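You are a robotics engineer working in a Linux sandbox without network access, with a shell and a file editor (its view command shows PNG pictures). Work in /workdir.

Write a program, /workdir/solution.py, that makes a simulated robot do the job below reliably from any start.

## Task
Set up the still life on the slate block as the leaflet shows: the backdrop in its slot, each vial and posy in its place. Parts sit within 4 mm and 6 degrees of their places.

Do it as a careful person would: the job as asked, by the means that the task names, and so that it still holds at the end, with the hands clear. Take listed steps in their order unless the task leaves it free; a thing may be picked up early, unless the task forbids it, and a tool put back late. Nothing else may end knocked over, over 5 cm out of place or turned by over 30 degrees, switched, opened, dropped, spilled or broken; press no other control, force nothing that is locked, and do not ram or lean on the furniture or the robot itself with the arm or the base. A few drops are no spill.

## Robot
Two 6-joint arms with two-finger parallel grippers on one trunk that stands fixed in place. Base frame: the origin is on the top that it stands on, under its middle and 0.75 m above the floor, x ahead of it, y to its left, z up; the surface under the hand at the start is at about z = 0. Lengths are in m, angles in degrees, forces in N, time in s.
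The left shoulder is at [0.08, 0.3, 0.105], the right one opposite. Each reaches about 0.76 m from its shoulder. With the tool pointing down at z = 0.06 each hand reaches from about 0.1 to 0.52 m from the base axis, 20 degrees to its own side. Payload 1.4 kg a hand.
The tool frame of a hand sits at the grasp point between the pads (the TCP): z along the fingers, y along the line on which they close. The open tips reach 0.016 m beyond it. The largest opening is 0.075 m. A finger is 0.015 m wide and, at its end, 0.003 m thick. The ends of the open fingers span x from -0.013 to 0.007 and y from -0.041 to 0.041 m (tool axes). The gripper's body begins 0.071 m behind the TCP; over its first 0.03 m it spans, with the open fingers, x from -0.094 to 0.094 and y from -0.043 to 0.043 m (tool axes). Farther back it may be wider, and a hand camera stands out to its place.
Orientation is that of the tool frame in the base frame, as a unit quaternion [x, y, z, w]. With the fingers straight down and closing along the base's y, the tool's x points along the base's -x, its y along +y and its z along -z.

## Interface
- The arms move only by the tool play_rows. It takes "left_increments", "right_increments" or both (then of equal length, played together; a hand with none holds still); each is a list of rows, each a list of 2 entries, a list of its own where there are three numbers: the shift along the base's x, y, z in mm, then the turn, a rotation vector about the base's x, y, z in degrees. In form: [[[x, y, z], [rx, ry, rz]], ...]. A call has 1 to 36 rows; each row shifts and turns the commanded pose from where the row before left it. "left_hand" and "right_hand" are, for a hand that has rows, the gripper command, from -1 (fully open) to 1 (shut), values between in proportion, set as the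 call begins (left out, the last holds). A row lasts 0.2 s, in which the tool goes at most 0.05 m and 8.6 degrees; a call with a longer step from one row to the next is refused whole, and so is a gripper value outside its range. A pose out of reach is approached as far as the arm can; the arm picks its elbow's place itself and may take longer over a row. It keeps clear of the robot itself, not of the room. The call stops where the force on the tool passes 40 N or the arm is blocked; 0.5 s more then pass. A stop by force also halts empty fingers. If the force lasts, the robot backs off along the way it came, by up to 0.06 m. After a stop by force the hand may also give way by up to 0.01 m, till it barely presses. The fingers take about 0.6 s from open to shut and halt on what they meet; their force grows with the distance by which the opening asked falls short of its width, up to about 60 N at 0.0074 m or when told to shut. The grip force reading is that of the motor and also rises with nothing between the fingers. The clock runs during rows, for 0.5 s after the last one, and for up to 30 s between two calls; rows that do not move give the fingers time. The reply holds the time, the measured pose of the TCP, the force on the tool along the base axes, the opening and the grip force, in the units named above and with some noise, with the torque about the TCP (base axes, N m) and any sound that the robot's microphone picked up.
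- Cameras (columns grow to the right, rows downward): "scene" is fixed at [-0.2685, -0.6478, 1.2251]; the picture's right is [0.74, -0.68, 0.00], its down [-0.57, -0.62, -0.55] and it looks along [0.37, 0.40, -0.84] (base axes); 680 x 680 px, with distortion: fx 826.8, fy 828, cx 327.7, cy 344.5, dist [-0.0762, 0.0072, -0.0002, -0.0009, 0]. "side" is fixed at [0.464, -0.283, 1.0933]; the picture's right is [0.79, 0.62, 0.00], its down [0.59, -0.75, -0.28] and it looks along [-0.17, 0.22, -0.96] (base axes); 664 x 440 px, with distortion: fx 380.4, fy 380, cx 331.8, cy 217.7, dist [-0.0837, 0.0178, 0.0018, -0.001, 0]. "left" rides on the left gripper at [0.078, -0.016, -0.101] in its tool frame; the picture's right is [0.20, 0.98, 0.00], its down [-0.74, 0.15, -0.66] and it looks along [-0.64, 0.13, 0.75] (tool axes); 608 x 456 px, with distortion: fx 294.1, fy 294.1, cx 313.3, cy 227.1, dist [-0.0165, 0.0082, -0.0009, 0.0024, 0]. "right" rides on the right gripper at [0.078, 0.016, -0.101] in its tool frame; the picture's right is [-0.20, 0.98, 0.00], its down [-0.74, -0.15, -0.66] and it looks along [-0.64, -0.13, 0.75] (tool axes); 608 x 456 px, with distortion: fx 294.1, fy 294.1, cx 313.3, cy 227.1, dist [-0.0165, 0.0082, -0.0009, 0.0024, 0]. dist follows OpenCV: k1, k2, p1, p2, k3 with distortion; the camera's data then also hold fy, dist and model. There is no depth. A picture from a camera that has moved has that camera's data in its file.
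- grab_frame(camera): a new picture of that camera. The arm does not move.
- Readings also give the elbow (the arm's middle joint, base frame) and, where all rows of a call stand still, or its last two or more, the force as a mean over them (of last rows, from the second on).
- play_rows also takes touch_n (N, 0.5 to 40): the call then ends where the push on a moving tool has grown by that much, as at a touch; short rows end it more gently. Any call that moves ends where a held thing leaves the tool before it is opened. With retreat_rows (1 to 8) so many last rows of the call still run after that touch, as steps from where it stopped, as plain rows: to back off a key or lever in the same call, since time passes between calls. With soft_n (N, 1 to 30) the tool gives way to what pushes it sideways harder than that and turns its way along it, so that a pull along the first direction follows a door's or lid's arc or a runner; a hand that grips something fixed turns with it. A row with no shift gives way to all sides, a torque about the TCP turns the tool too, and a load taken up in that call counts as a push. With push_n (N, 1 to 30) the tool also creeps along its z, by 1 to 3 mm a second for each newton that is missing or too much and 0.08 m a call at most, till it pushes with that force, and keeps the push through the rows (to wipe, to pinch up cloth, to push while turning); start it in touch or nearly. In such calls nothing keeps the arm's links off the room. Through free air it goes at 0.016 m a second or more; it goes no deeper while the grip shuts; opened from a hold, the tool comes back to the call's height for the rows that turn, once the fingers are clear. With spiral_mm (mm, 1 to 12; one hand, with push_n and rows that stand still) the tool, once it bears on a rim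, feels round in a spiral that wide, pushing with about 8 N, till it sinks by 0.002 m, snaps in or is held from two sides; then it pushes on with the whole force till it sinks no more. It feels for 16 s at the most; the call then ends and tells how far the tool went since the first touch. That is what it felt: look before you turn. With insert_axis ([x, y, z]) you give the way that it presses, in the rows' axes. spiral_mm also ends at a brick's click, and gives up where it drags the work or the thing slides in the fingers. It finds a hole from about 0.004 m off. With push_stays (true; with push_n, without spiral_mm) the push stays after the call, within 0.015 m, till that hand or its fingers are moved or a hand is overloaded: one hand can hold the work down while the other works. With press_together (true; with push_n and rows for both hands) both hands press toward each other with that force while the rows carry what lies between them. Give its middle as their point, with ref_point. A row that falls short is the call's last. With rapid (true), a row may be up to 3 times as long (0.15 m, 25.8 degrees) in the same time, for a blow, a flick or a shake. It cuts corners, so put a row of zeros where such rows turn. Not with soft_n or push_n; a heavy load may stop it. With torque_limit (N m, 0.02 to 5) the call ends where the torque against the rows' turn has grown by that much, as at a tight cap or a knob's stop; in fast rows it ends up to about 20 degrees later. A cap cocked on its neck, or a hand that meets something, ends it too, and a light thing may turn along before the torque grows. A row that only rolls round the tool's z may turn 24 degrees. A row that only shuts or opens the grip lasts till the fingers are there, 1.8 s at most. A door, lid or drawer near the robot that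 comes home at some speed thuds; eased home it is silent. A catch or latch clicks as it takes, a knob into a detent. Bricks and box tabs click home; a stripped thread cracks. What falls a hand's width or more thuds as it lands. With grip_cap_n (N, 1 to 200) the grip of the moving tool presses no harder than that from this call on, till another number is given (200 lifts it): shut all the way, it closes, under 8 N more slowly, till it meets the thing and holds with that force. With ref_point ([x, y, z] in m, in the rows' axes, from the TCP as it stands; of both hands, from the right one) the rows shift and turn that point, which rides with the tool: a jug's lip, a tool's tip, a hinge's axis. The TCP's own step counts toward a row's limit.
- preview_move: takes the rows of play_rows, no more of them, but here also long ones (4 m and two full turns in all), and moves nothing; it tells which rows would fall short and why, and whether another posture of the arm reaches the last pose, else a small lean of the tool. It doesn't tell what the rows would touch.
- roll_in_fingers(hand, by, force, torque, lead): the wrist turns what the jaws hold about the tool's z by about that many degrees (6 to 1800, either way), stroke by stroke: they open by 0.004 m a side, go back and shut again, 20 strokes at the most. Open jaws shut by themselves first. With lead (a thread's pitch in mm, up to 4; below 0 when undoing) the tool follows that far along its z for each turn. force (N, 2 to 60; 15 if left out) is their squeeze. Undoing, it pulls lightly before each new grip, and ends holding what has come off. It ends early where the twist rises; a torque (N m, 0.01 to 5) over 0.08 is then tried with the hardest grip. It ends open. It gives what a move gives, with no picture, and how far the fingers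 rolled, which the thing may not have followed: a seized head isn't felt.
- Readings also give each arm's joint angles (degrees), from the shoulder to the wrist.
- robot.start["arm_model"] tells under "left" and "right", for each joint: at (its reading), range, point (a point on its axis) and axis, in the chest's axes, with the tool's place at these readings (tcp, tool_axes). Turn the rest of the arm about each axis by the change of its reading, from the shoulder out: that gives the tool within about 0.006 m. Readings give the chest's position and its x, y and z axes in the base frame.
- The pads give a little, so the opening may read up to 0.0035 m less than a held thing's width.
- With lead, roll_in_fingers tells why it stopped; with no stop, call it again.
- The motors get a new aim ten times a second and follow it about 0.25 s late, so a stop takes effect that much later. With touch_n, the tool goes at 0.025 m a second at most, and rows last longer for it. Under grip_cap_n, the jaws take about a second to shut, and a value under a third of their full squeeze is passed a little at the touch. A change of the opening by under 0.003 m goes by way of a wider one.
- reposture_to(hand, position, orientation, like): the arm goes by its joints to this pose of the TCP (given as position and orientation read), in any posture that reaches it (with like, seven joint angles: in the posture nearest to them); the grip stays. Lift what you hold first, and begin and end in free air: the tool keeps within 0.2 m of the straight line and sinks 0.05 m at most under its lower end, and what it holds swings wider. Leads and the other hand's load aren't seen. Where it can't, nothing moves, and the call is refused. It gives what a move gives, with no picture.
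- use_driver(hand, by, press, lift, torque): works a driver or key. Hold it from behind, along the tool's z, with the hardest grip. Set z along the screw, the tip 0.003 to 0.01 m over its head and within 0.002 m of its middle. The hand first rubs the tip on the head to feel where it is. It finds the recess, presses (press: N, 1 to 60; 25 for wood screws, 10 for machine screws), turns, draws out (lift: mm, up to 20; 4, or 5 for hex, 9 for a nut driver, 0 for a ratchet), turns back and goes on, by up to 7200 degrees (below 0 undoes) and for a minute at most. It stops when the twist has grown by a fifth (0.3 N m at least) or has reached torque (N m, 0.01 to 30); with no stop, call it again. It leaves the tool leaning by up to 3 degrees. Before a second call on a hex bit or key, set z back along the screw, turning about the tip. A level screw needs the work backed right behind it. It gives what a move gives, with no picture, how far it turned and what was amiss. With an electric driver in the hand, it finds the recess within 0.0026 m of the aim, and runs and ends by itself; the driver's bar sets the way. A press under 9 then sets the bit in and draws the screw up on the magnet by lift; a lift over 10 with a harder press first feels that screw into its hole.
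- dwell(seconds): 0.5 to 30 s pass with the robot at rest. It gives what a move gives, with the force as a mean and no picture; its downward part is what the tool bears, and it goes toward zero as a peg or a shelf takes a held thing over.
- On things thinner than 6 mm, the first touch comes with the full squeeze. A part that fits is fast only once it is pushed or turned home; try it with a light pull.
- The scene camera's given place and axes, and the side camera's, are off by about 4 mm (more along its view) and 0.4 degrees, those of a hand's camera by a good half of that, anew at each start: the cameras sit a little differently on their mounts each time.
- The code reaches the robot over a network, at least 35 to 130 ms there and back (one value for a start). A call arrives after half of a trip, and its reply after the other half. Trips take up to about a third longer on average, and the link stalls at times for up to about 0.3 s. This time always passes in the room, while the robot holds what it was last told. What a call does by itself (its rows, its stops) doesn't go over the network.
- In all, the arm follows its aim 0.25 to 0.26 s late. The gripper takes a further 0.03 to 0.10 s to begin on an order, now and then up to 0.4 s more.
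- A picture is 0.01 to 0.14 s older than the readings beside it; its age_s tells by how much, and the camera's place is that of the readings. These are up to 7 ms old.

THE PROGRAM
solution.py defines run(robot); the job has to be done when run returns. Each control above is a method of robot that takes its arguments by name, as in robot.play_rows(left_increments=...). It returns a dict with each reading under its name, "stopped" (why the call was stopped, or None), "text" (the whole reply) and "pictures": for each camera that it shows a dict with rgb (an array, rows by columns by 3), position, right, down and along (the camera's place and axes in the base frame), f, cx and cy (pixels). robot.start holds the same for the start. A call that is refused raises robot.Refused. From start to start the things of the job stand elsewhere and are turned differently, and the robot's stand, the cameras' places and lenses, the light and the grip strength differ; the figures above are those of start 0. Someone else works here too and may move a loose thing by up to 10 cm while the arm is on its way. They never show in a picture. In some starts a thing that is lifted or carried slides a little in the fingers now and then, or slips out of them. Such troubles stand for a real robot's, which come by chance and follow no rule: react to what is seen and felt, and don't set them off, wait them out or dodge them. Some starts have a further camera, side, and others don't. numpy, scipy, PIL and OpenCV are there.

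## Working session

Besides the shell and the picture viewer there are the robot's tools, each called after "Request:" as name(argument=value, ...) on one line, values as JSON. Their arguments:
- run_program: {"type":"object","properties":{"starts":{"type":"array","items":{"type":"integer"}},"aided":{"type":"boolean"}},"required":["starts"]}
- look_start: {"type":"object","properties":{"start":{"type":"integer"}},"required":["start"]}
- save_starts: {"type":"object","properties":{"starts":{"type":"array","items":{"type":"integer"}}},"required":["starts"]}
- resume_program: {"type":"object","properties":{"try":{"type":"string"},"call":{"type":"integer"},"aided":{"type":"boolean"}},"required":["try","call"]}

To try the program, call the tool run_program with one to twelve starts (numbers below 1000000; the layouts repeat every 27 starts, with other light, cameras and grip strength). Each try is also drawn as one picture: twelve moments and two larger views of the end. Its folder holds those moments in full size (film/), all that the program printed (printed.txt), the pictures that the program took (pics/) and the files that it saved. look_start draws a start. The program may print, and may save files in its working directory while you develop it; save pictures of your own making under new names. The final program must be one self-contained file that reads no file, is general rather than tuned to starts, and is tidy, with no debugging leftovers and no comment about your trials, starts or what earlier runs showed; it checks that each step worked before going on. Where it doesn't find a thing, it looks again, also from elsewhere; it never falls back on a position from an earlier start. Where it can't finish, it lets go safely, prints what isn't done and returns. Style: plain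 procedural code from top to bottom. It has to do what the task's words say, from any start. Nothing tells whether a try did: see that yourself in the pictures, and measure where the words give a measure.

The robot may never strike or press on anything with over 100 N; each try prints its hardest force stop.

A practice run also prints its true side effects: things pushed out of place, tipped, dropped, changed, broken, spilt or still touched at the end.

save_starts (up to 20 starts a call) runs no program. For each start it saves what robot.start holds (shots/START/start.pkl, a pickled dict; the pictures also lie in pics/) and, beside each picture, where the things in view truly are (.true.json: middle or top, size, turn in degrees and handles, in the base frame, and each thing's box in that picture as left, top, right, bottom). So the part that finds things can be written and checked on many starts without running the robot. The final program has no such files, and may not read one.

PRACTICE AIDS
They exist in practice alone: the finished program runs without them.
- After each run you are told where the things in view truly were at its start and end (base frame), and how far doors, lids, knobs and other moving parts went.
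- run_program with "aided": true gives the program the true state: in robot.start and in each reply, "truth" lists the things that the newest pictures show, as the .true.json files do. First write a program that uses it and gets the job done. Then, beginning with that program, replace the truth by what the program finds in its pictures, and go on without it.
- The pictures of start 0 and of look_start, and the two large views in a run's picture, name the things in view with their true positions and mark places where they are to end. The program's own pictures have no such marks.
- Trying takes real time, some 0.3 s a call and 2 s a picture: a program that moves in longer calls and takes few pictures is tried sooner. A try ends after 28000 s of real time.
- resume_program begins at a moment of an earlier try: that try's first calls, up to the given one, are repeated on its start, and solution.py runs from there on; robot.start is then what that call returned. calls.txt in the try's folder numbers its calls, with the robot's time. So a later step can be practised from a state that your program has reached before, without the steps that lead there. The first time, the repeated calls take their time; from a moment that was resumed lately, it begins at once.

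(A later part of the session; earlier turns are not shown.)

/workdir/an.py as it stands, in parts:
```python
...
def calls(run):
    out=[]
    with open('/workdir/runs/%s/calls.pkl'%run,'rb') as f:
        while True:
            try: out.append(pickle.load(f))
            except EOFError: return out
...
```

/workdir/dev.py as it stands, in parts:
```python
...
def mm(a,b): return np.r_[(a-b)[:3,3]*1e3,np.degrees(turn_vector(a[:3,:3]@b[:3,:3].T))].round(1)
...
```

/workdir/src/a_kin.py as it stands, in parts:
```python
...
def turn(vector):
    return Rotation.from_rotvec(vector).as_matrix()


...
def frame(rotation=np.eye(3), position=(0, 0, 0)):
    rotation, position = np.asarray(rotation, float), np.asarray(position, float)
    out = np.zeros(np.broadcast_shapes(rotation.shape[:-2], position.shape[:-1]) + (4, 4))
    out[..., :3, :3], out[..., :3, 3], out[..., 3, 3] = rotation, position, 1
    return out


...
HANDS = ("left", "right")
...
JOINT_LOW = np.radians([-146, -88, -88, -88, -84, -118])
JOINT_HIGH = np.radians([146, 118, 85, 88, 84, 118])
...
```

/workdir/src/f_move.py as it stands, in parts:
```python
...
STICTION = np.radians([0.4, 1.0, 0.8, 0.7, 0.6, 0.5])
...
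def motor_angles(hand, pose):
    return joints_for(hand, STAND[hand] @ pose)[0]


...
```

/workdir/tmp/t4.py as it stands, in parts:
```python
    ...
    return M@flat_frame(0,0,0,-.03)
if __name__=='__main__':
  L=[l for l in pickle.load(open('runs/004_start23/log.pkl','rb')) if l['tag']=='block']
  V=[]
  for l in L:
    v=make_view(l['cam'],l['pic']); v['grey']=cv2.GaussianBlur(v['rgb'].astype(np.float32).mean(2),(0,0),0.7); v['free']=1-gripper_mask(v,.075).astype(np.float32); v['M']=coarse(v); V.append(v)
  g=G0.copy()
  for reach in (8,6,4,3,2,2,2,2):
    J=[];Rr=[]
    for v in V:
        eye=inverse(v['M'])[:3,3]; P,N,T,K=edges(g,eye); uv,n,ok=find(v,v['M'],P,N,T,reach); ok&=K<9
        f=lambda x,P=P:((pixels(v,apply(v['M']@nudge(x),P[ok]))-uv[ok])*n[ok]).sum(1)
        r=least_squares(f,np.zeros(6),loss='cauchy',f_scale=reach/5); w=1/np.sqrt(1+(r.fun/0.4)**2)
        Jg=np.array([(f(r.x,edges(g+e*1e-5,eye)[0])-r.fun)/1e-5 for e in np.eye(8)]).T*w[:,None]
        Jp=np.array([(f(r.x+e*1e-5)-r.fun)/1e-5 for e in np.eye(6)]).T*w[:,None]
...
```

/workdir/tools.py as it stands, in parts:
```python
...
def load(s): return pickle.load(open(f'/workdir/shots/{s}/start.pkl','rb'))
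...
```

View /workdir/start0/pics/000_scene.png

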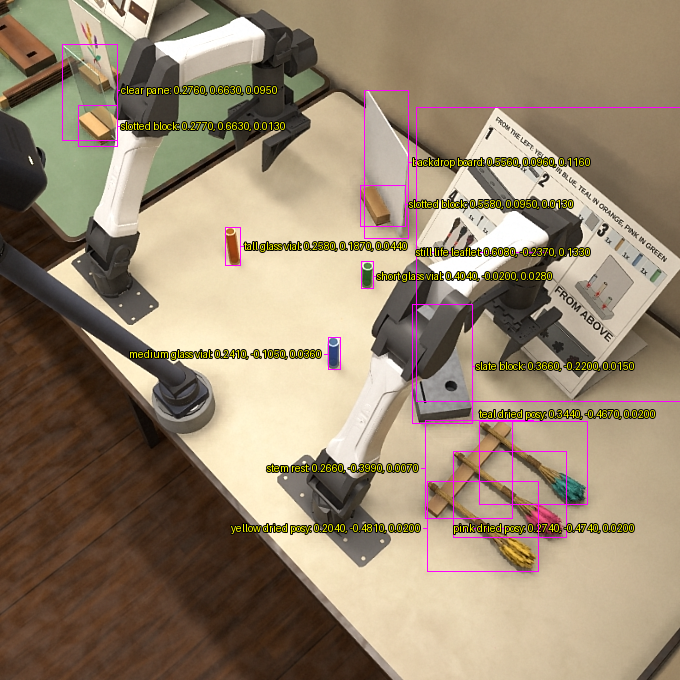

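```bash
cd /workdir && cat > tmp/t21.py <<'EOF'
exec(open('/workdir/an.py').read())
from tools import load
def series(C,start):
    aim={h:frame(Rotation.from_quat(start[h+'_orientation']).as_matrix(),start[h+'_position']) for h in HANDS}
    for n,k,kw,o in C:
        if k!='play_rows': continue
        h='left' if 'left_increments' in kw else 'right'
        qs=[motor_angles(h,aim[h])]
        for d,r in kw[h+'_increments']:
            aim[h]=frame(turn(np.radians(r))@aim[h][:3,:3],aim[h][:3,3]+np.array(d)/1000); qs.append(motor_angles(h,aim[h]))
        rd=frame(Rotation.from_quat(o[h+'_orientation']).as_matrix(),o[h+'_position'])
        yield n,h,np.array(qs),motor_angles(h,rd),aim[h],rd,kw,o
        if o['stopped'] or 'push_n' in kw: aim[h]=rd
C=[c for c in calls('009_start10') if c[0]<=77]+calls('010_start10')
for n,h,qs,q,a,rd,kw,o in series(C,load(10)):
    if h=='right' and (n<80 or n>135): print(n,len(qs)-1,np.degrees(q).round(0),np.degrees(q-qs[-1]).round(2),mm(rd,a),'minroom %.1f'%np.degrees(np.minimum(qs-JOINT_LOW,JOINT_HIGH-qs).min()),[l for l in o['text'].split('\n') if l[:4] not in('left','righ','ches','cloc','trut')])
EOF
python tmp/t21.py | cut -c1-230
```

```text
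2 16 [  0. -26.  -5.  80.   0.  -0.] [-0.29 -0.51  0.38  0.36  0.44 -0.16] [-3.4  0.1 -1.1  0.2  0.2  0.1] minroom 1.4 []
12 1 [  0. -25.  -5.  80.   1.  -0.] [-0.34 -0.24  0.39  0.33  0.52 -0.31] [-2.4 -0.  -2.   0.2  0.5  0.2] minroom 8.0 []
13 15 [ 68. -25.  -5.  80.  -1.  97.] [-0.3  -0.16  0.18 -0.29 -0.64 -0.46] [ 3.1 -0.7 -0.2 -0.  -0.8 -0.4] minroom 8.0 []
17 9 [ 35. -25.  -5.  80.   0.  97.] [ 0.15  0.36  0.23 -0.05  0.02 -0.25] [ 0.7  1.4 -2.8 -0.4  0.4  0.4] minroom 7.8 []
19 10 [  0. -25.  -5.  80.   0.  97.] [ 0.13 -0.24  0.09  0.17  0.23 -0.11] [-1.8  1.3  0.   0.1  0.   0.4] minroom 7.7 []
42 25 [ 49. -16.  25.  74. -32. -14.] [-0.23 -0.33 -0.61  0.66  0.94  1.85] [-2.8  0.8  1.2  1.7  0.  -1.6] minroom 7.9 []
43 25 [  91.   -9.   51.   69.  -61. -112.] [0.02 0.56 0.16 0.05 0.81 0.78] [-0.5 -1.7 -3.9 -0.1  0.6 -0.6] minroom 5.0 []
45 26 [ 76. -12.  46.   8. -72.  -8.] [ 0.51  0.41  1.03  0.53  0.98 -0.89] [-3.1 -0.4 -8.9 -2.6  1.1  1.4] minroom 5.4 []
46 26 [ 76.  34.  49. -81. -59. 106.] [-0.08 -0.51  0.53  0.9  -0.08 -0.08] [ 0.2 -2.3 -1.9 -1.   0.2 -0.2] minroom 5.5 []
48 29 [-16. -11.  73. -32.  65.  40.] [ 0.26  1.18  0.56 -0.88  0.23  0.67] [-2.6  2.2 -4.6  0.8  1.3  0.3] minroom 2.9 []
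50 21 [   2.   16.    8.   59.   54. -108.] [-0.2  -0.22  0.6  -0.02  0.41  0.27] [-2.4 -0.5 -0.8  0.4  0.6 -0.3] minroom 9.8 []
52 36 [ 66.  16.  64. -70.   5. -96.] [-0.44 -0.13  0.12  0.8   0.53 -0.21] [ 1.2 -1.6 -3.  -0.8  0.2  0.1] minroom 10.1 []
54 26 [ 53. -71.  74.  12. -24.  45.] [-0.7  -0.2  -0.29 -0.99  0.77 -0.64] [ 1.8  0.6  6.5  0.8 -1.   0.2] minroom 10.2 []
56 22 [-13. -66.  67.  30.  13. -88.] [ 0.06  0.48  0.91 -1.52 -0.42  0.5 ] [ 2.  -1.5 -3.8  0.2 -0.1 -0.6] minroom 10.8 []
58 12 [ 42.  -4.  22.  45. -15. -20.] [-0.29 -0.13  0.75 -0.61  0.49 -0.67] [-0.  -1.1 -3.  -0.   0.2  0.5] minroom 18.5 []
60 18 [ 63.  36.  -9.  81. -61. 102.] [-0.34 -0.13 -0.07 -0.6   0.76 -0.94] [ 0.7 -0.  -1.   0.4  0.8 -0.1] minroom 6.2 []
62 16 [ -0. -35.   8.  68.   1.   1.] [-0.1  -0.55  0.49  0.06 -0.06  0.45] [-2.2 -0.2 -1.3  0.3  0.  -0.4] minroom 6.7 []
63 1 [ -1. -35.   8.  68.   2.   1.] [-0.5  -0.45  0.59 -0.03  0.25  0.19] [-1.6 -1.  -2.   0.3  0.1 -0.4] minroom 20.4 []
64 16 [ 36.  22. -24.  38.  37. -24.] [-0.18 -0.41  0.37  0.81 -0.25  0.3 ] [-1.6 -3.7 -1.4 -0.5  0.8 -0.5] minroom 20.4 []
66 19 [ 36.  22. -24.  37.  37. -23.] [-0.07 -0.04 -0.03  0.2  -0.18  0.17] [ 0.3 -1.  -0.2 -0.1  0.2 -0.3] minroom 46.1 []
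67 11 [ 41.  32. -30.  32.  33. -20.] [-0.18 -0.38  0.5   0.42  0.17 -0.23] [-1.  -2.9 -1.  -0.3  0.3  0.1] minroom 47.0 []
68 15 [ 41.  32. -31.  31.  33. -20.] [-0.08  0.02  0.14  0.18  0.19 -0.21] [-0.2 -0.8 -1.5 -0.2  0.1  0.2] minroom 50.1 []
69 1 [ 41.  32. -31.  31.  33. -20.] [-0.08 -0.09  0.33 -0.08  0.13 -0.09] [-0.  -0.8 -1.2 -0.1  0.1  0.1] minroom 50.8 []
70 3 [ 41.  32. -31.  31.  33. -20.] [-0.1  -0.08  0.33 -0.07  0.14 -0.1 ] [ 0.1 -0.9 -1.2 -0.1  0.1  0.1] minroom 50.8 []
71 9 [ 41.  35. -42.  40.  33. -20.] [-0.04 -0.1   0.45  0.19  0.21 -0.3 ] [-1.  -0.9 -2.6 -0.3  0.2  0.3] minroom 45.0 []
73 15 [  7.   8. -10.  60.  56. -54.] [ 0.2   1.01 -0.27  0.05 -0.55  0.45] [ 2.8  0.6 -5.8 -0.5  1.1 -0.3] minroom 25.2 []
74 19 [  7.   7.  -9.  60.  56. -54.] [ 0.1   0.23  0.34  0.25 -0.71  0.05] [-0.2 -0.8 -5.  -0.7  0.8 -0.3] minroom 26.1 []
78 13 [  7.   8.  -9.  61.  57. -55.] [ 0.09  0.33  0.29  0.43 -0.85 -0.06] [-0.1 -1.2 -5.8 -0.9  0.9 -0.3] minroom 25.7 []
79 4 [  7.   7.  -9.  60.  57. -55.] [-0.05  0.55 -0.36  1.   -0.84 -0.06] [ 0.4 -2.1 -4.3 -0.9  1.  -0.5] minroom 26.1 []
136 2 [  6.   5.  -3.  53.  59. -54.] [-0.72 -1.06 -1.83  0.67  1.73  1.16] [-1.7 -1.1 19.3  1.9 -1.  -0.3] minroom 26.4 []
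137 2 [  6.   5.  -3.  53.  59. -54.] [-0.75 -1.03 -1.87  0.73  1.75  1.1 ] [-1.6 -1.3 19.3  1.9 -1.  -0.3] minroom 26.4 []
138 7 [  6.   7. -15.  64.  60. -55.] [-0.13  0.18  0.16  0.03 -0.49 -0.22] [ 1.5 -1.7 -2.9 -0.5  0.1 -0.3] minroom 23.8 []
141 1 [  6.   7. -16.  64.  60. -55.] [-0.17  0.21 -0.16  0.28 -0.48 -0.42] [ 1.5 -2.  -1.6 -0.5 -0.1 -0.3] minroom 23.8 []
142 34 [-35. -20.  54.  65.  44.  75.] [-0.26  1.23 -0.73 -0.08 -0.21 -0.59] [ 2.4 -2.9 -0.4 -0.1  0.1  0.2] minroom 14.8 []
144 19 [-35. -20.  54.  64.  44.  76.] [-0.01  0.95 -0.59 -0.34 -0.26 -0.  ] [ 2.6 -2.3 -0.6 -0.2  0.2  0. ] minroom 22.1 []
145 15 [-35. -20.  55.  64.  44.  76.] [ 0.07  0.59 -0.23 -0.53 -0.51  0.14] [ 1.5 -1.8 -1.9 -0.5  0.2  0. ] minroom 22.7 []
146 9 [-21. -21.  63.  44.  45.  94.] [-0.09  0.82 -0.58  0.38 -0.72 -0.77] [ 0.6 -1.6 -1.6 -0.7  0.3  0.4] minroom 20.7 []
147 15 [-21. -21.  63.  44.  45.  94.] [-0.37  1.28 -0.59  0.68 -0.5  -1.09] [-0.2 -1.8 -2.2 -0.3  0.8  0.4] minroom 20.4 []
148 15 [-21. -21.  64.  43.  45.  94.] [-0.03  1.25 -0.56 -0.07 -0.67 -0.8 ] [ 1.3 -1.6 -2.5 -0.6  0.3  0.5] minroom 20.0 []
149 15 [-21. -21.  64.  43.  45.  94.] [ 0.12  1.21 -0.88  0.17 -0.82 -0.69] [ 2.  -1.7 -1.5 -0.8  0.3  0.5] minroom 19.6 []
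150 1 [-21. -21.  64.  43.  45.  94.] [ 0.14  1.23 -0.89  0.14 -0.82 -0.67] [ 2.1 -1.7 -1.5 -0.8  0.3  0.5] minroom 20.5 []
151 3 [-21. -21.  64.  43.  45.  94.] [ 0.08  1.13 -0.78  0.04 -0.71 -0.58] [ 2.1 -1.7 -1.4 -0.7  0.3  0.4] minroom 20.5 []
152 8 [-21. -25.  57.  53.  45.  95.] [-0.11  0.73 -0.13 -0.3   0.42 -0.28] [ 1.4 -0.2 -0.1  0.4 -0.   0.1] minroom 20.5 []
154 31 [ 28. -21.  38.  43.  -3.  -6.] [-0.94 -0.35  0.99  0.73  1.01  0.74] [-6.  -4.1 -5.7  0.5  1.7 -1.1] minroom 23.2 []
155 30 [  56.   13.   22.   39.  -38. -111.] [-0.67 -0.03  0.43 -0.18  1.38 -0.27] [ 0.5 -2.6 -5.   0.4  1.3 -0.1] minroom 7.1 []
156 19 [  56.   13.   21.   39.  -38. -111.] [-0.66  0.06  0.37 -0.19  1.25 -0.73] [ 0.9 -2.1 -4.9 -0.   1.2  0.2] minroom 6.8 []
160 13 [  56.   13.   22.   38.  -38. -111.] [-0.77 -0.48  0.38 -0.14  1.3  -0.85] [ 1.2 -2.8 -1.8  0.3  1.   0.2] minroom 7.1 []
161 13 [  56.   13.   22.   38.  -39. -111.] [-0.68 -0.32  0.23  0.18  1.36 -0.92] [ 0.7 -2.3 -2.5  0.1  1.3  0.4] minroom 7.3 []
162 13 [  56.   14.   23.   38.  -39. -111.] [-0.82 -0.31  0.53 -0.13  1.31 -1.09] [ 1.1 -3.5 -3.6 -0.1  1.3  0.4] minroom 7.6 []
163 7 [  56.   14.   23.   38.  -39. -111.] [-0.64 -0.03  0.61  0.08  0.78 -0.64] [ 0.3 -4.5 -4.8 -0.6  1.1  0. ] minroom 7.0 []
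164 7 [  56.   14.   23.   36.  -39. -111.] [-0.71 -0.4   0.06  0.24  0.72 -0.72] [ 1.9 -3.1  0.3 -0.   0.6  0. ] minroom 7.0 []
165 19 [  56.   14.   24.   35.  -39. -111.] [-0.4  -0.49  0.32 -0.16  0.5  -0.86] [ 0.8 -1.6  0.5 -0.   0.4  0.4] minroom 7.1 []
166 19 [  56.   14.   24.   35.  -39. -112.] [-0.28 -0.18  0.51 -0.21  0.57 -0.88] [-0.2 -1.5 -2.5 -0.4  0.7  0.5] minroom 6.8 []
167 5 [  55.   13.   22.   39.  -38. -113.] [-0.39  0.37  0.5  -0.4  -0.1  -0.32] [ 1.2 -3.1 -4.3 -0.6  0.2 -0.2] minroom 5.3 []
168 13 [  56.   13.   22.   39.  -39. -111.] [-0.61  0.18 -0.02  0.32  1.11 -0.97] [ 1.1 -1.7 -3.9 -0.4  1.3  0.4] minroom 5.7 []
169 13 [  56.   13.   22.   38.  -38. -111.] [-0.65  0.08  0.31 -0.19  1.46 -0.95] [ 0.8 -1.4 -5.2 -0.   1.4  0.5] minroom 7.3 []
170 13 [  56.   13.   23.   38.  -39. -111.] [-0.81 -0.22  0.31 -0.24  1.35 -1.43] [ 1.8 -2.  -3.  -0.1  1.2  0.6] minroom 7.5 []
171 6 [  56.   13.   23.   37.  -39. -111.] [-0.63 -0.18  0.52 -0.41  0.68 -1.  ] [ 1.5 -2.7 -2.6 -0.2  0.7  0.3] minroom 6.8 []
172 8 [  56.   14.   24.   36.  -39. -111.] [-0.49 -0.5   0.08  0.53  0.6  -0.93] [ 0.6 -2.6  0.8 -0.4  0.7  0.4] minroom 6.6 []
173 19 [  56.   14.   24.   36.  -39. -111.] [-0.39 -0.43  0.13  0.2   0.29 -0.67] [ 0.9 -2.2  1.2 -0.2  0.3  0.2] minroom 7.0 []
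174 19 [  56.   14.   24.   35.  -39. -111.] [-0.21 -0.53  0.4  -0.47  0.24 -0.6 ] [ 0.5 -0.7  1.3  0.2 -0.   0.3] minroom 6.8 []
175 4 [  55.   13.   22.   38.  -38. -113.] [-0.47  0.49  0.2  -0.25  0.03 -0.5 ] [ 2.  -2.4 -3.9 -0.7  0.4 -0.1] minroom 5.6 []
176 13 [  56.   13.   22.   39.  -38. -111.] [-0.65 -0.13  0.44 -0.11  1.26 -0.84] [ 0.6 -2.4 -4.2 -0.   1.3  0.3] minroom 5.9 []
177 13 [  56.   14.   22.   38.  -39. -111.] [-0.74  0.07  0.17 -0.38  1.35 -1.1 ] [ 2.1 -1.  -4.   0.1  1.2  0.5] minroom 7.4 []
178 13 [  56.   14.   23.   38.  -39. -111.] [-0.75 -0.04  0.51 -0.36  1.41 -1.21] [ 1.2 -2.2 -5.2 -0.1  1.4  0.5] minroom 7.6 []
179 7 [  56.   14.   23.   38.  -39. -111.] [-0.55  0.06  0.58  0.11  0.72 -0.77] [ 0.1 -4.  -5.1 -0.7  1.1  0.2] minroom 7.0 []
180 7 [  56.   14.   23.   36.  -39. -111.] [-0.56 -0.42  0.06  0.22  0.71 -0.95] [ 1.3 -2.1  0.5 -0.1  0.6  0.4] minroom 7.0 []
181 19 [  56.   14.   23.   36.  -39. -111.] [-0.42 -0.6   0.42 -0.08  0.64 -0.85] [ 0.4 -2.1  0.3  0.   0.5  0.4] minroom 7.1 []
182 19 [  56.   14.   24.   35.  -39. -111.] [-0.25 -0.22  0.65 -0.24  0.55 -0.71] [-0.7 -2.  -2.9 -0.3  0.7  0.4] minroom 6.9 []
183 5 [  56.   13.   22.   39.  -38. -113.] [-0.37  0.3   0.68 -0.94  0.08 -0.65] [ 1.4 -1.8 -4.6 -0.4  0.2  0.1] minroom 5.5 []
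184 13 [  56.   13.   22.   38.  -38. -111.] [-0.75  0.21  0.01 -0.04  1.25 -1.07] [ 2.  -1.5 -4.2 -0.2  1.3  0.4] minroom 5.9 []
185 13 [  56.   13.   23.   38.  -39. -111.] [-0.7   0.09  0.27 -0.09  1.15 -1.02] [ 1.4 -2.2 -4.5 -0.3  1.2  0.4] minroom 7.2 []
186 13 [  57.   13.   23.   38.  -39. -111.] [-0.51  0.    0.34 -0.15  1.35 -0.88] [ 0.2 -1.1 -4.7 -0.   1.3  0.5] minroom 7.5 []
187 6 [  56.   13.   23.   37.  -39. -111.] [-0.43 -0.08  0.36 -0.08  0.84 -0.44] [ 0.2 -2.  -3.2 -0.   0.9  0.1] minroom 7.2 []
188 8 [  56.   14.   23.   36.  -39. -111.] [-0.53 -0.29 -0.24  0.46  0.83 -0.63] [ 1.3 -1.4  0.6  0.1  0.7  0.2] minroom 7.0 []
189 19 [  56.   14.   24.   35.  -39. -111.] [-0.33 -0.2   0.05 -0.11  0.48 -0.76] [ 1.1 -0.4  0.1 -0.   0.4  0.4] minroom 7.0 []
190 19 [  56.   14.   24.   35.  -39. -112.] [-0.26 -0.36  0.62 -0.79  0.75 -1.05] [ 0.2  0.  -1.7  0.2  0.5  0.7] minroom 6.7 []
191 5 [  55.   13.   22.   38.  -38. -113.] [-0.45  0.55  0.48 -0.4   0.21 -0.64] [ 1.2 -2.6 -6.  -0.8  0.6  0.1] minroom 5.1 []
192 13 [  56.   13.   22.   39.  -38. -111.] [-0.58 -0.33  0.74 -0.28  1.68 -0.99] [-0.6 -2.  -5.3  0.1  1.6  0.6] minroom 5.4 []
193 13 [  56.   14.   22.   38.  -38. -111.] [-0.6  -0.52  0.78 -0.19  1.6  -1.13] [-0.7 -2.6 -4.2  0.1  1.5  0.7] minroom 7.4 []
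194 13 [  57.   14.   22.   38.  -39. -111.] [-0.59 -0.33  0.56 -0.28  1.38 -1.13] [ 0.3 -1.8 -3.7  0.   1.3  0.6] minroom 7.7 []
195 6 [  57.   14.   22.   38.  -39. -111.] [-0.48  0.1   0.29 -0.    0.76 -0.82] [ 0.6 -2.  -3.8 -0.5  1.   0.3] minroom 7.2 []
196 7 [  56.   14.   23.   36.  -39. -111.] [-0.55 -0.52  0.25  0.12  0.6  -0.85] [ 1.1 -2.7  0.5 -0.1  0.5  0.3] minroom 7.0 []
197 19 [  56.   14.   24.   35.  -39. -111.] [-0.38 -0.57  0.68 -0.37  0.45 -0.94] [ 0.2 -2.5 -0.5 -0.2  0.4  0.4] minroom 7.2 []
198 19 [  56.   15.   23.   36.  -39. -111.] [-0.35 -0.32  0.67 -0.17  0.67 -0.79] [-0.5 -2.5 -2.7 -0.3  0.8  0.4] minroom 6.9 []
199 5 [  55.   13.   22.   39.  -38. -113.] [-0.52  0.23  0.83 -0.83  0.43 -0.84] [ 1.1 -2.8 -5.9 -0.5  0.6  0.2] minroom 5.5 []
200 13 [  57.   13.   22.   39.  -38. -111.] [-0.4   0.03  0.2   0.21  1.54 -0.85] [-0.7 -0.5 -5.  -0.1  1.6  0.7] minroom 5.8 []
201 13 [  57.   13.   22.   38.  -38. -111.] [-0.62 -0.22  0.32 -0.14  1.51 -1.09] [ 0.6 -1.2 -3.5  0.1  1.4  0.6] minroom 7.5 []
202 13 [  57.   13.   23.   38.  -39. -111.] [-0.59 -0.25  0.65 -0.17  1.35 -0.89] [-0.1 -2.6 -4.7 -0.1  1.4  0.4] minroom 7.8 []
203 6 [  57.   13.   23.   38.  -39. -111.] [-0.47 -0.16  0.73  0.12  0.74 -0.7 ] [-0.7 -4.  -4.6 -0.6  1.1  0.3] minroom 7.4 []
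204 7 [  57.   14.   24.   36.  -39. -111.] [-0.53 -0.72  0.32  0.04  0.81 -0.99] [ 0.8 -2.2  1.   0.1  0.6  0.4] minroom 7.1 []
205 19 [  56.   14.   24.   35.  -39. -111.] [-0.41 -0.71  0.69 -0.68  0.66 -0.97] [ 0.6 -1.5  0.2  0.3  0.3  0.5] minroom 7.3 []
206 19 [  56.   14.   24.   35.  -39. -111.] [-0.4  -0.29  0.44 -0.35  0.6  -0.87] [ 0.7 -1.5 -1.4 -0.1  0.5  0.4] minroom 7.0 []
207 5 [  55.   13.   22.   38.  -38. -113.] [-0.52  0.16  1.07 -0.86  0.44 -0.88] [ 0.5 -3.5 -6.6 -0.6  0.7  0.3] minroom 5.5 []
208 13 [  56.   13.   22.   38.  -38. -112.] [-0.93 -0.08  0.73 -0.6   1.59 -1.38] [ 1.6 -3.  -6.2 -0.1  1.5  0.6] minroom 5.8 []
209 13 [  56.   13.   22.   38.  -38. -111.] [-0.81 -0.14  0.33 -0.31  1.43 -1.2 ] [ 1.8 -2.  -3.7  0.1  1.3  0.5] minroom 7.2 []
210 13 [  56.   13.   23.   37.  -39. -111.] [-1.01 -0.36  0.58 -0.47  1.48 -1.37] [ 2.2 -3.5 -3.6  0.1  1.3  0.4] minroom 7.4 []
211 6 [  56.   13.   23.   37.  -39. -111.] [-0.73 -0.17  0.61 -0.18  0.83 -0.98] [ 1.1 -3.9 -3.8 -0.4  1.   0.2] minroom 6.7 []
212 8 [  56.   14.   23.   36.  -39. -112.] [-0.71 -0.62  0.2   0.12  0.78 -1.27] [ 1.8 -2.8  1.  -0.2  0.7  0.5] minroom 6.5 []
213 19 [  56.   14.   24.   35.  -39. -112.] [-0.48 -0.46  0.43 -0.8   0.17 -0.89] [ 2.2 -1.5  1.3  0.2 -0.2  0.2] minroom 6.9 []
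214 19 [  56.   14.   24.   35.  -40. -112.] [-0.67 -0.73  0.74 -0.89  0.06 -1.18] [ 2.6 -3.5  1.8 -0.  -0.3  0.2] minroom 6.7 []
215 4 [  55.   13.   22.   37.  -38. -114.] [-0.68  0.29  0.55 -0.8   0.2  -0.81] [ 2.7 -3.1 -4.2 -0.5  0.3 -0. ] minroom 4.9 []
216 13 [  56.   13.   22.   38.  -39. -112.] [-0.91 -0.08  0.71 -0.81  1.22 -1.74] [ 2.4 -2.7 -5.  -0.3  1.2  0.7] minroom 5.2 []
217 13 [  56.   13.   22.   38.  -39. -111.] [-0.92 -0.32  0.63 -0.64  1.51 -1.64] [ 2.  -2.5 -3.9  0.   1.3  0.7] minroom 7.7 []
218 13 [  56.   13.   23.   37.  -39. -111.] [-1.01 -0.5   0.71 -0.87  1.51 -1.9 ] [ 2.7 -2.5 -2.9  0.1  1.2  0.8] minroom 7.9 []
219 6 [  56.   13.   23.   37.  -39. -112.] [-0.8  -0.27  0.57 -0.6   0.88 -1.61] [ 2.3 -2.7 -2.6 -0.3  0.8  0.6] minroom 6.9 []
220 8 [  56.   14.   24.   35.  -39. -112.] [-0.82 -0.58  0.48 -0.64  0.96 -1.77] [ 2.6 -2.1 -0.2 -0.   0.6  0.8] minroom 6.5 []
221 19 [  56.   14.   24.   35.  -39. -111.] [-0.74 -0.35  0.79 -1.08  0.9  -1.14] [ 2.1 -2.3 -2.7  0.3  0.6  0.4] minroom 7.4 []
222 5 [  55.   13.   22.   38.  -37. -113.] [-0.62  0.66  0.52 -0.98  0.67 -1.14] [ 2.4 -1.2 -7.2 -0.5  0.8  0.4] minroom 5.6 []
223 13 [  56.   13.   22.   38.  -38. -112.] [-0.89 -0.03  0.64 -0.85  1.72 -1.66] [ 2.  -1.5 -6.   0.   1.5  0.8] minroom 5.9 []
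224 13 [  56.   13.   22.   37.  -38. -112.] [-0.93 -0.25  0.62 -0.63  1.53 -1.49] [ 2.  -2.6 -4.3  0.1  1.3  0.6] minroom 7.0 []
225 13 [  56.   13.   22.   37.  -39. -111.] [-0.73 -0.37  0.45 -0.62  1.51 -1.31] [ 1.6 -1.  -2.7  0.4  1.1  0.7] minroom 7.3 []
226 6 [  56.   13.   23.   37.  -39. -112.] [-0.73 -0.31  0.44 -0.79  0.99 -1.15] [ 2.5 -1.5 -1.6  0.3  0.6  0.4] minroom 6.6 []
227 8 [  56.   14.   23.   36.  -39. -112.] [-0.62 -0.45 -0.04  0.23  1.1  -1.39] [ 1.5 -1.1  0.4 -0.1  1.   0.7] minroom 6.2 []
228 19 [  56.   14.   24.   35.  -39. -112.] [-0.22 -0.64  0.45 -0.17  0.68 -1.03] [-0.4 -0.7  0.3 -0.   0.5  0.7] minroom 6.8 []
229 19 [  56.   14.   24.   35.  -39. -112.] [-0.08 -0.66  0.5   0.    0.58 -1.14] [-1.3 -0.5  0.3 -0.3  0.6  0.9] minroom 6.5 []
230 4 [  55.   13.   22.   38.  -38. -114.] [-0.64  0.54  0.68 -1.14  0.47 -0.86] [ 2.5 -2.  -6.7 -0.4  0.6  0.1] minroom 4.8 []
231 13 [  56.   13.   23.   37.  -38. -112.] [-1.   -0.03  1.11 -1.36  1.83 -1.77] [ 1.9 -2.4 -8.2  0.1  1.6  0.8] minroom 5.1 []
232 13 [  56.   13.   22.   38.  -38. -112.] [-0.75 -0.05  0.48 -0.66  1.58 -1.48] [ 1.6 -0.9 -5.   0.1  1.4  0.8] minroom 7.3 []
233 13 [  56.   13.   23.   37.  -39. -112.] [-0.8  -0.16  0.73 -0.84  1.7  -1.69] [ 1.4 -1.3 -5.6  0.   1.5  0.9] minroom 7.6 []
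234 7 [  56.   14.   24.   35.  -39. -112.] [-0.78 -0.49  0.63 -0.77  1.09 -1.43] [ 2.1 -2.2 -1.7  0.2  0.7  0.6] minroom 6.6 []
235 19 [  56.   14.   24.   35.  -39. -112.] [-0.52 -0.44  0.82 -0.96  1.07 -1.13] [ 0.7 -1.2 -2.7  0.3  0.7  0.6] minroom 7.1 []
236 6 [  56.   14.   25.   34.  -39. -112.] [-0.86 -0.73  0.92 -1.09  1.03 -1.59] [ 2.3 -3.  -1.2  0.3  0.6  0.6] minroom 6.6 []
237 7 [  56.   15.   25.   33.  -38. -112.] [-0.78 -0.54  0.62 -0.78  1.25 -1.81] [ 2.  -1.6 -1.6  0.1  0.9  0.9] minroom 6.3 []
238 7 [  56.   15.   25.   32.  -38. -112.] [-0.81 -0.38  0.36 -0.51  1.3  -1.77] [ 2.3 -1.4 -1.7 -0.   1.   0.9] minroom 6.1 []
239 7 [  56.   16.   26.   31.  -38. -112.] [-0.91 -0.43  0.68 -0.94  1.24 -1.93] [ 2.7 -2.2 -2.4 -0.   0.9  0.9] minroom 6.2 []
240 2 [  56.   16.   26.   31.  -38. -112.] [-0.89 -0.37  0.59 -0.84  1.22 -1.78] [ 2.7 -2.1 -2.4  0.   0.9  0.8] minroom 7.8 []
241 2 [  56.   16.   26.   31.  -38. -112.] [-0.91 -0.45  0.7  -1.    1.28 -1.83] [ 2.7 -2.1 -2.4  0.1  0.9  0.8] minroom 7.8 []
242 9 [  61.   11.   21.   44.  -38. -107.] [-0.95  0.03  0.95 -1.33  0.7  -1.72] [ 3.5 -2.9 -5.4 -0.4  0.7  0.5] minroom 6.6 []
```

```bash
cd /workdir && sed -n '160,163p' runs/010_start10/calls.txt | cut -c1-400; cat > tmp/t22.py <<'EOF'
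exec(open('/workdir/an.py').read())
from tools import load
C=[c for c in calls('009_start10') if c[0]<=77]+calls('010_start10')
print(C[-3][3]['text'][:1500])
print({k:v for k,v in C[-3][3].items() if k not in('text','truth')})
def series(C,start,f):
    aim={h:frame(Rotation.from_quat(start[h+'_orientation']).as_matrix(),start[h+'_position']) for h in HANDS}
    for n,k,kw,o in C:
        if k!='play_rows': continue
        h='left' if 'left_increments' in kw else 'right'
        aim[h]=f(aim[h],np.array(kw[h+'_increments']))
        rd=frame(Rotation.from_quat(o[h+'_orientation']).as_matrix(),o[h+'_position'])
        if h=='right': yield np.degrees(motor_angles(h,rd)-motor_angles(h,aim[h]))
def mk(nd,nr,qd=None):
    def f(a,rows):
        for d,r in rows: a=frame(turn(np.radians(np.round(r,nr)))@a[:3,:3],a[:3,3]+np.round(d,nd)/1000)
        if qd: a=frame(Rotation.from_quat(Rotation.from_matrix(a[:3,:3]).as_quat().round(qd)).as_matrix(),a[:3,3])
        return a
    return f
for a in((9,9),(1,1),(2,2),(1,2),(9,9,3),(9,9,4)):
    E=np.array(list(series(C,load(10),mk(*a)))); print(a,E[-20:].mean(0),E[-80:-60].mean(0),E[30:60].mean(0))
EOF
python tmp/t22.py | cut -c1-1500
```

```text
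160 434.5 s play_rows
161 437.6 s play_rows
162 440.8 s play_rows
163 442.8 s play_rows
clock: 664.3
left_position: [0.4534, 0.0457, 0.1208]
left_orientation: [0.73, 0.37, -0.214, 0.534]
left_contact_force: [0.1, 0.0, -0.8]
left_mean force: [0.12, -0.03, 0.01]
left_ft_torque: [-0.01, 0.06, 0.01]
left_width: 0.0301
left_grasp_force: 0.0
left_joint angles: [17.7, 14.1, 0.0, 113.6, 5.2, 29.7, -80.2]
left_elbow: [0.1401, 0.274, 0.3611]
right_position: [0.3859, -0.0578, 0.0741]
right_orientation: [0.924, -0.146, 0.354, 0.027]
right_contact_force: [-0.3, -0.5, 0.7]
right_mean force: [-0.3, -0.69, -0.11]
right_ft_torque: [-0.01, -0.01, 0.05]
right_width: 0.0339
right_grasp_force: 0.0
right_joint angles: [56.1, 15.7, 0.0, 116.2, 30.9, 128.4, -112.1]
right_elbow: [0.111, -0.2243, 0.3591]
right joints allow a turn about the tool's z of: [240.0, 0.0]
chest position: [-0.0, 0.0001, 0.1049]
chest axes: [[1.0, 0.0, 0.0], [0.0, 1.0, 0.0], [0.0, 0.0, 1.0]]
{'stopped': None, 'clock': 664.3, 'left_position': [0.4534, 0.0457, 0.1208], 'left_orientation': [0.73, 0.37, -0.214, 0.534], 'left_contact_force': [0.1, 0.0, -0.8], 'left_mean force': [0.12, -0.03, 0.01], 'left_ft_torque': [-0.01, 0.06, 0.01], 'left_width': 0.0301, 'left_grasp_force': 0.0, 'left_joint angles': [17.7, 14.1, 0.0, 113.6, 5.2, 29.7, -80.2], 'left_elbow': [0.1401, 0.274, 0.3611], 'right_position': [0.3859, -0.0578, 0.0741], 'right_orientation': [0.924, -0.146, 0.354, 0.027], 'right_contact_force': [-0.3, -0.5, 0.7], 'right_mean force': [-0.3, -0.69, -0.11], 'right_ft_torque': [-0.01, -0.01, 0.05], 'right_width': 0.0339, 'right_grasp_force': 0.0, 'right_joint angles': [56.1, 15.7, 0.0, 116.2, 30.9, 128.4, -112.1], 'right_elbow': [0.111, -0.2243, 0.3591], "right joints allow a turn about the tool's z of": [240.0, 0.0], 'chest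 position': [-0.0, 0.0001, 0.1049], 'chest axes': [[1.0, 0.0, 0.0], [0.0, 1.0, 0.0], [0.0, 0.0, 1.0]]}
(9, 9) [-0.74 -0.31  0.62 -0.75  1.19 -1.5 ] [-0.53 -0.16  0.34 -0.09  0.74 -0.84] [-0.11  0.2   0.2   0.38 -0.37 -0.03]
(1, 1) [ 0.05 -3.79  6.86 -9.89  0.11 -1.01] [ 0.9  -0.88  3.79 -5.57 -2.62  1.76] [ 0.61  0.03 -0.54  0.96 -2.58  0.9 ]
(2, 2) [-0.53  0.06  0.45 -0.61  0.48 -0.75] [-0.39  0.03  0.4  -0.22  0.23 -0.45] [-0.1   0.26  0.07  0.54 -0.45 -0.03]
(1, 2) [ 0.02 -0.03  0.06  0.3   0.32 -0.07] [0.09 0.11 0.17 0.29 0.09 0.14] [-0.    0.15  0.12  0.48 -0.49  0.11]
(9, 9, 3) [-0.62  0.85 -1.29  2.08  0.85 -0.64] [-0.49  0.6  -0.98  1.8   0.68 -0.05] [-0.22  0.44 -0.06  0.8   0.02 -0.56]
(9, 9, 4) [-0.7  -0.24  0.59 -0.73  1.05 -1.4 ] [-0.51 -0.14  0.36 -0.14  0.67 -0.77] [-0.1   0.18  0.21  0.35 -0.41  0.03]
```

```bash
cd /workdir && sed -i 's/turn(np.radians(r))@aim\[h\]\[:3,:3\],aim\[h\]\[:3,3\]+np.array(d)\/1000/turn(np.radians(np.round(r,2)))@aim[h][:3,:3],aim[h][:3,3]+np.round(d,1)\/1000/' tmp/t21.py && python - <<'EOF'
import re
s=open('/workdir/tmp/t21.py').read()
s=s[:s.index("C=[c for")]+'''
if __name__=='__main__':
  for run,st in(('009_start10',10),('009_start4',4)):
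    C=calls(run) if st==4 else [c for c in calls('009_start10') if c[0]<=77]+calls('010_start10')
    S=[];G=[]
    for n,h,qs,q,a,rd,kw,o in series(C,load(st)):
        d=np.diff(qs,axis=0); flips=(np.sign(d[2:,1])*np.sign(d[:-2,1])<0).sum()
        if 'push_n' in kw: break
        if flips>4 and abs(qs[-1]-qs[0]).max()<.1 and len(qs)in(14,16,20) and np.degrees(abs(d[:,1]).max())>2: S.append(np.r_[np.degrees(q-qs[-1]),mm(rd,a)[:3]])
        elif len(qs)>4: G.append(np.r_[np.degrees(q-qs[-1]),np.degrees(qs[-2]-qs[-1])/np.degrees(STICTION)/.8])
    S=np.array(S);G=np.array(G); print(run,'settle',len(S),S.mean(0),S.std(0))
    for k in range(6): print('  J',k+1,'up',G[G[:,6+k]>.9,k].mean().round(2),G[G[:,6+k]>.9,k].std().round(2),'down',G[G[:,6+k]<-.9,k].mean().round(2),G[G[:,6+k]<-.9,k].std().round(2))
'''
open('/workdir/tmp/t21.py','w').write(s)
EOF
python tmp/t21.py
```

```text
009_start10 settle 51 [-0.06  0.17  0.23  0.2   0.29 -0.07 -0.85 -0.6  -3.75] [0.12 0.22 0.23 0.24 0.54 0.2  0.82 0.71 1.69]
  J 1 up -0.06 0.22 down 0.05 0.21
  J 2 up -0.11 0.41 down 0.21 0.46
  J 3 up -0.08 0.5 down 0.3 0.44
  J 4 up -0.2 0.5 down 0.45 0.58
  J 5 up -0.13 0.6 down 0.07 0.44
  J 6 up 0.03 0.5 down 0.27 0.76
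009_start4 settle 6 [-0.03  0.08 -0.11  0.68 -0.05 -0.12 -0.68 -0.58 -1.77] [0.2  0.07 0.09 0.44 0.17 0.13 0.28 1.37 1.84]
  J 1 up -0.04 0.35 down -0.11 0.43
  J 2 up 0.14 0.44 down -0.11 0.39
  J 3 up -0.06 0.41 down 0.08 0.47
  J 4 up 0.26 0.76 down 0.37 0.62
  J 5 up -0.21 0.68 down 0.18 0.51
  J 6 up -0.12 0.57 down 0.01 0.6
```

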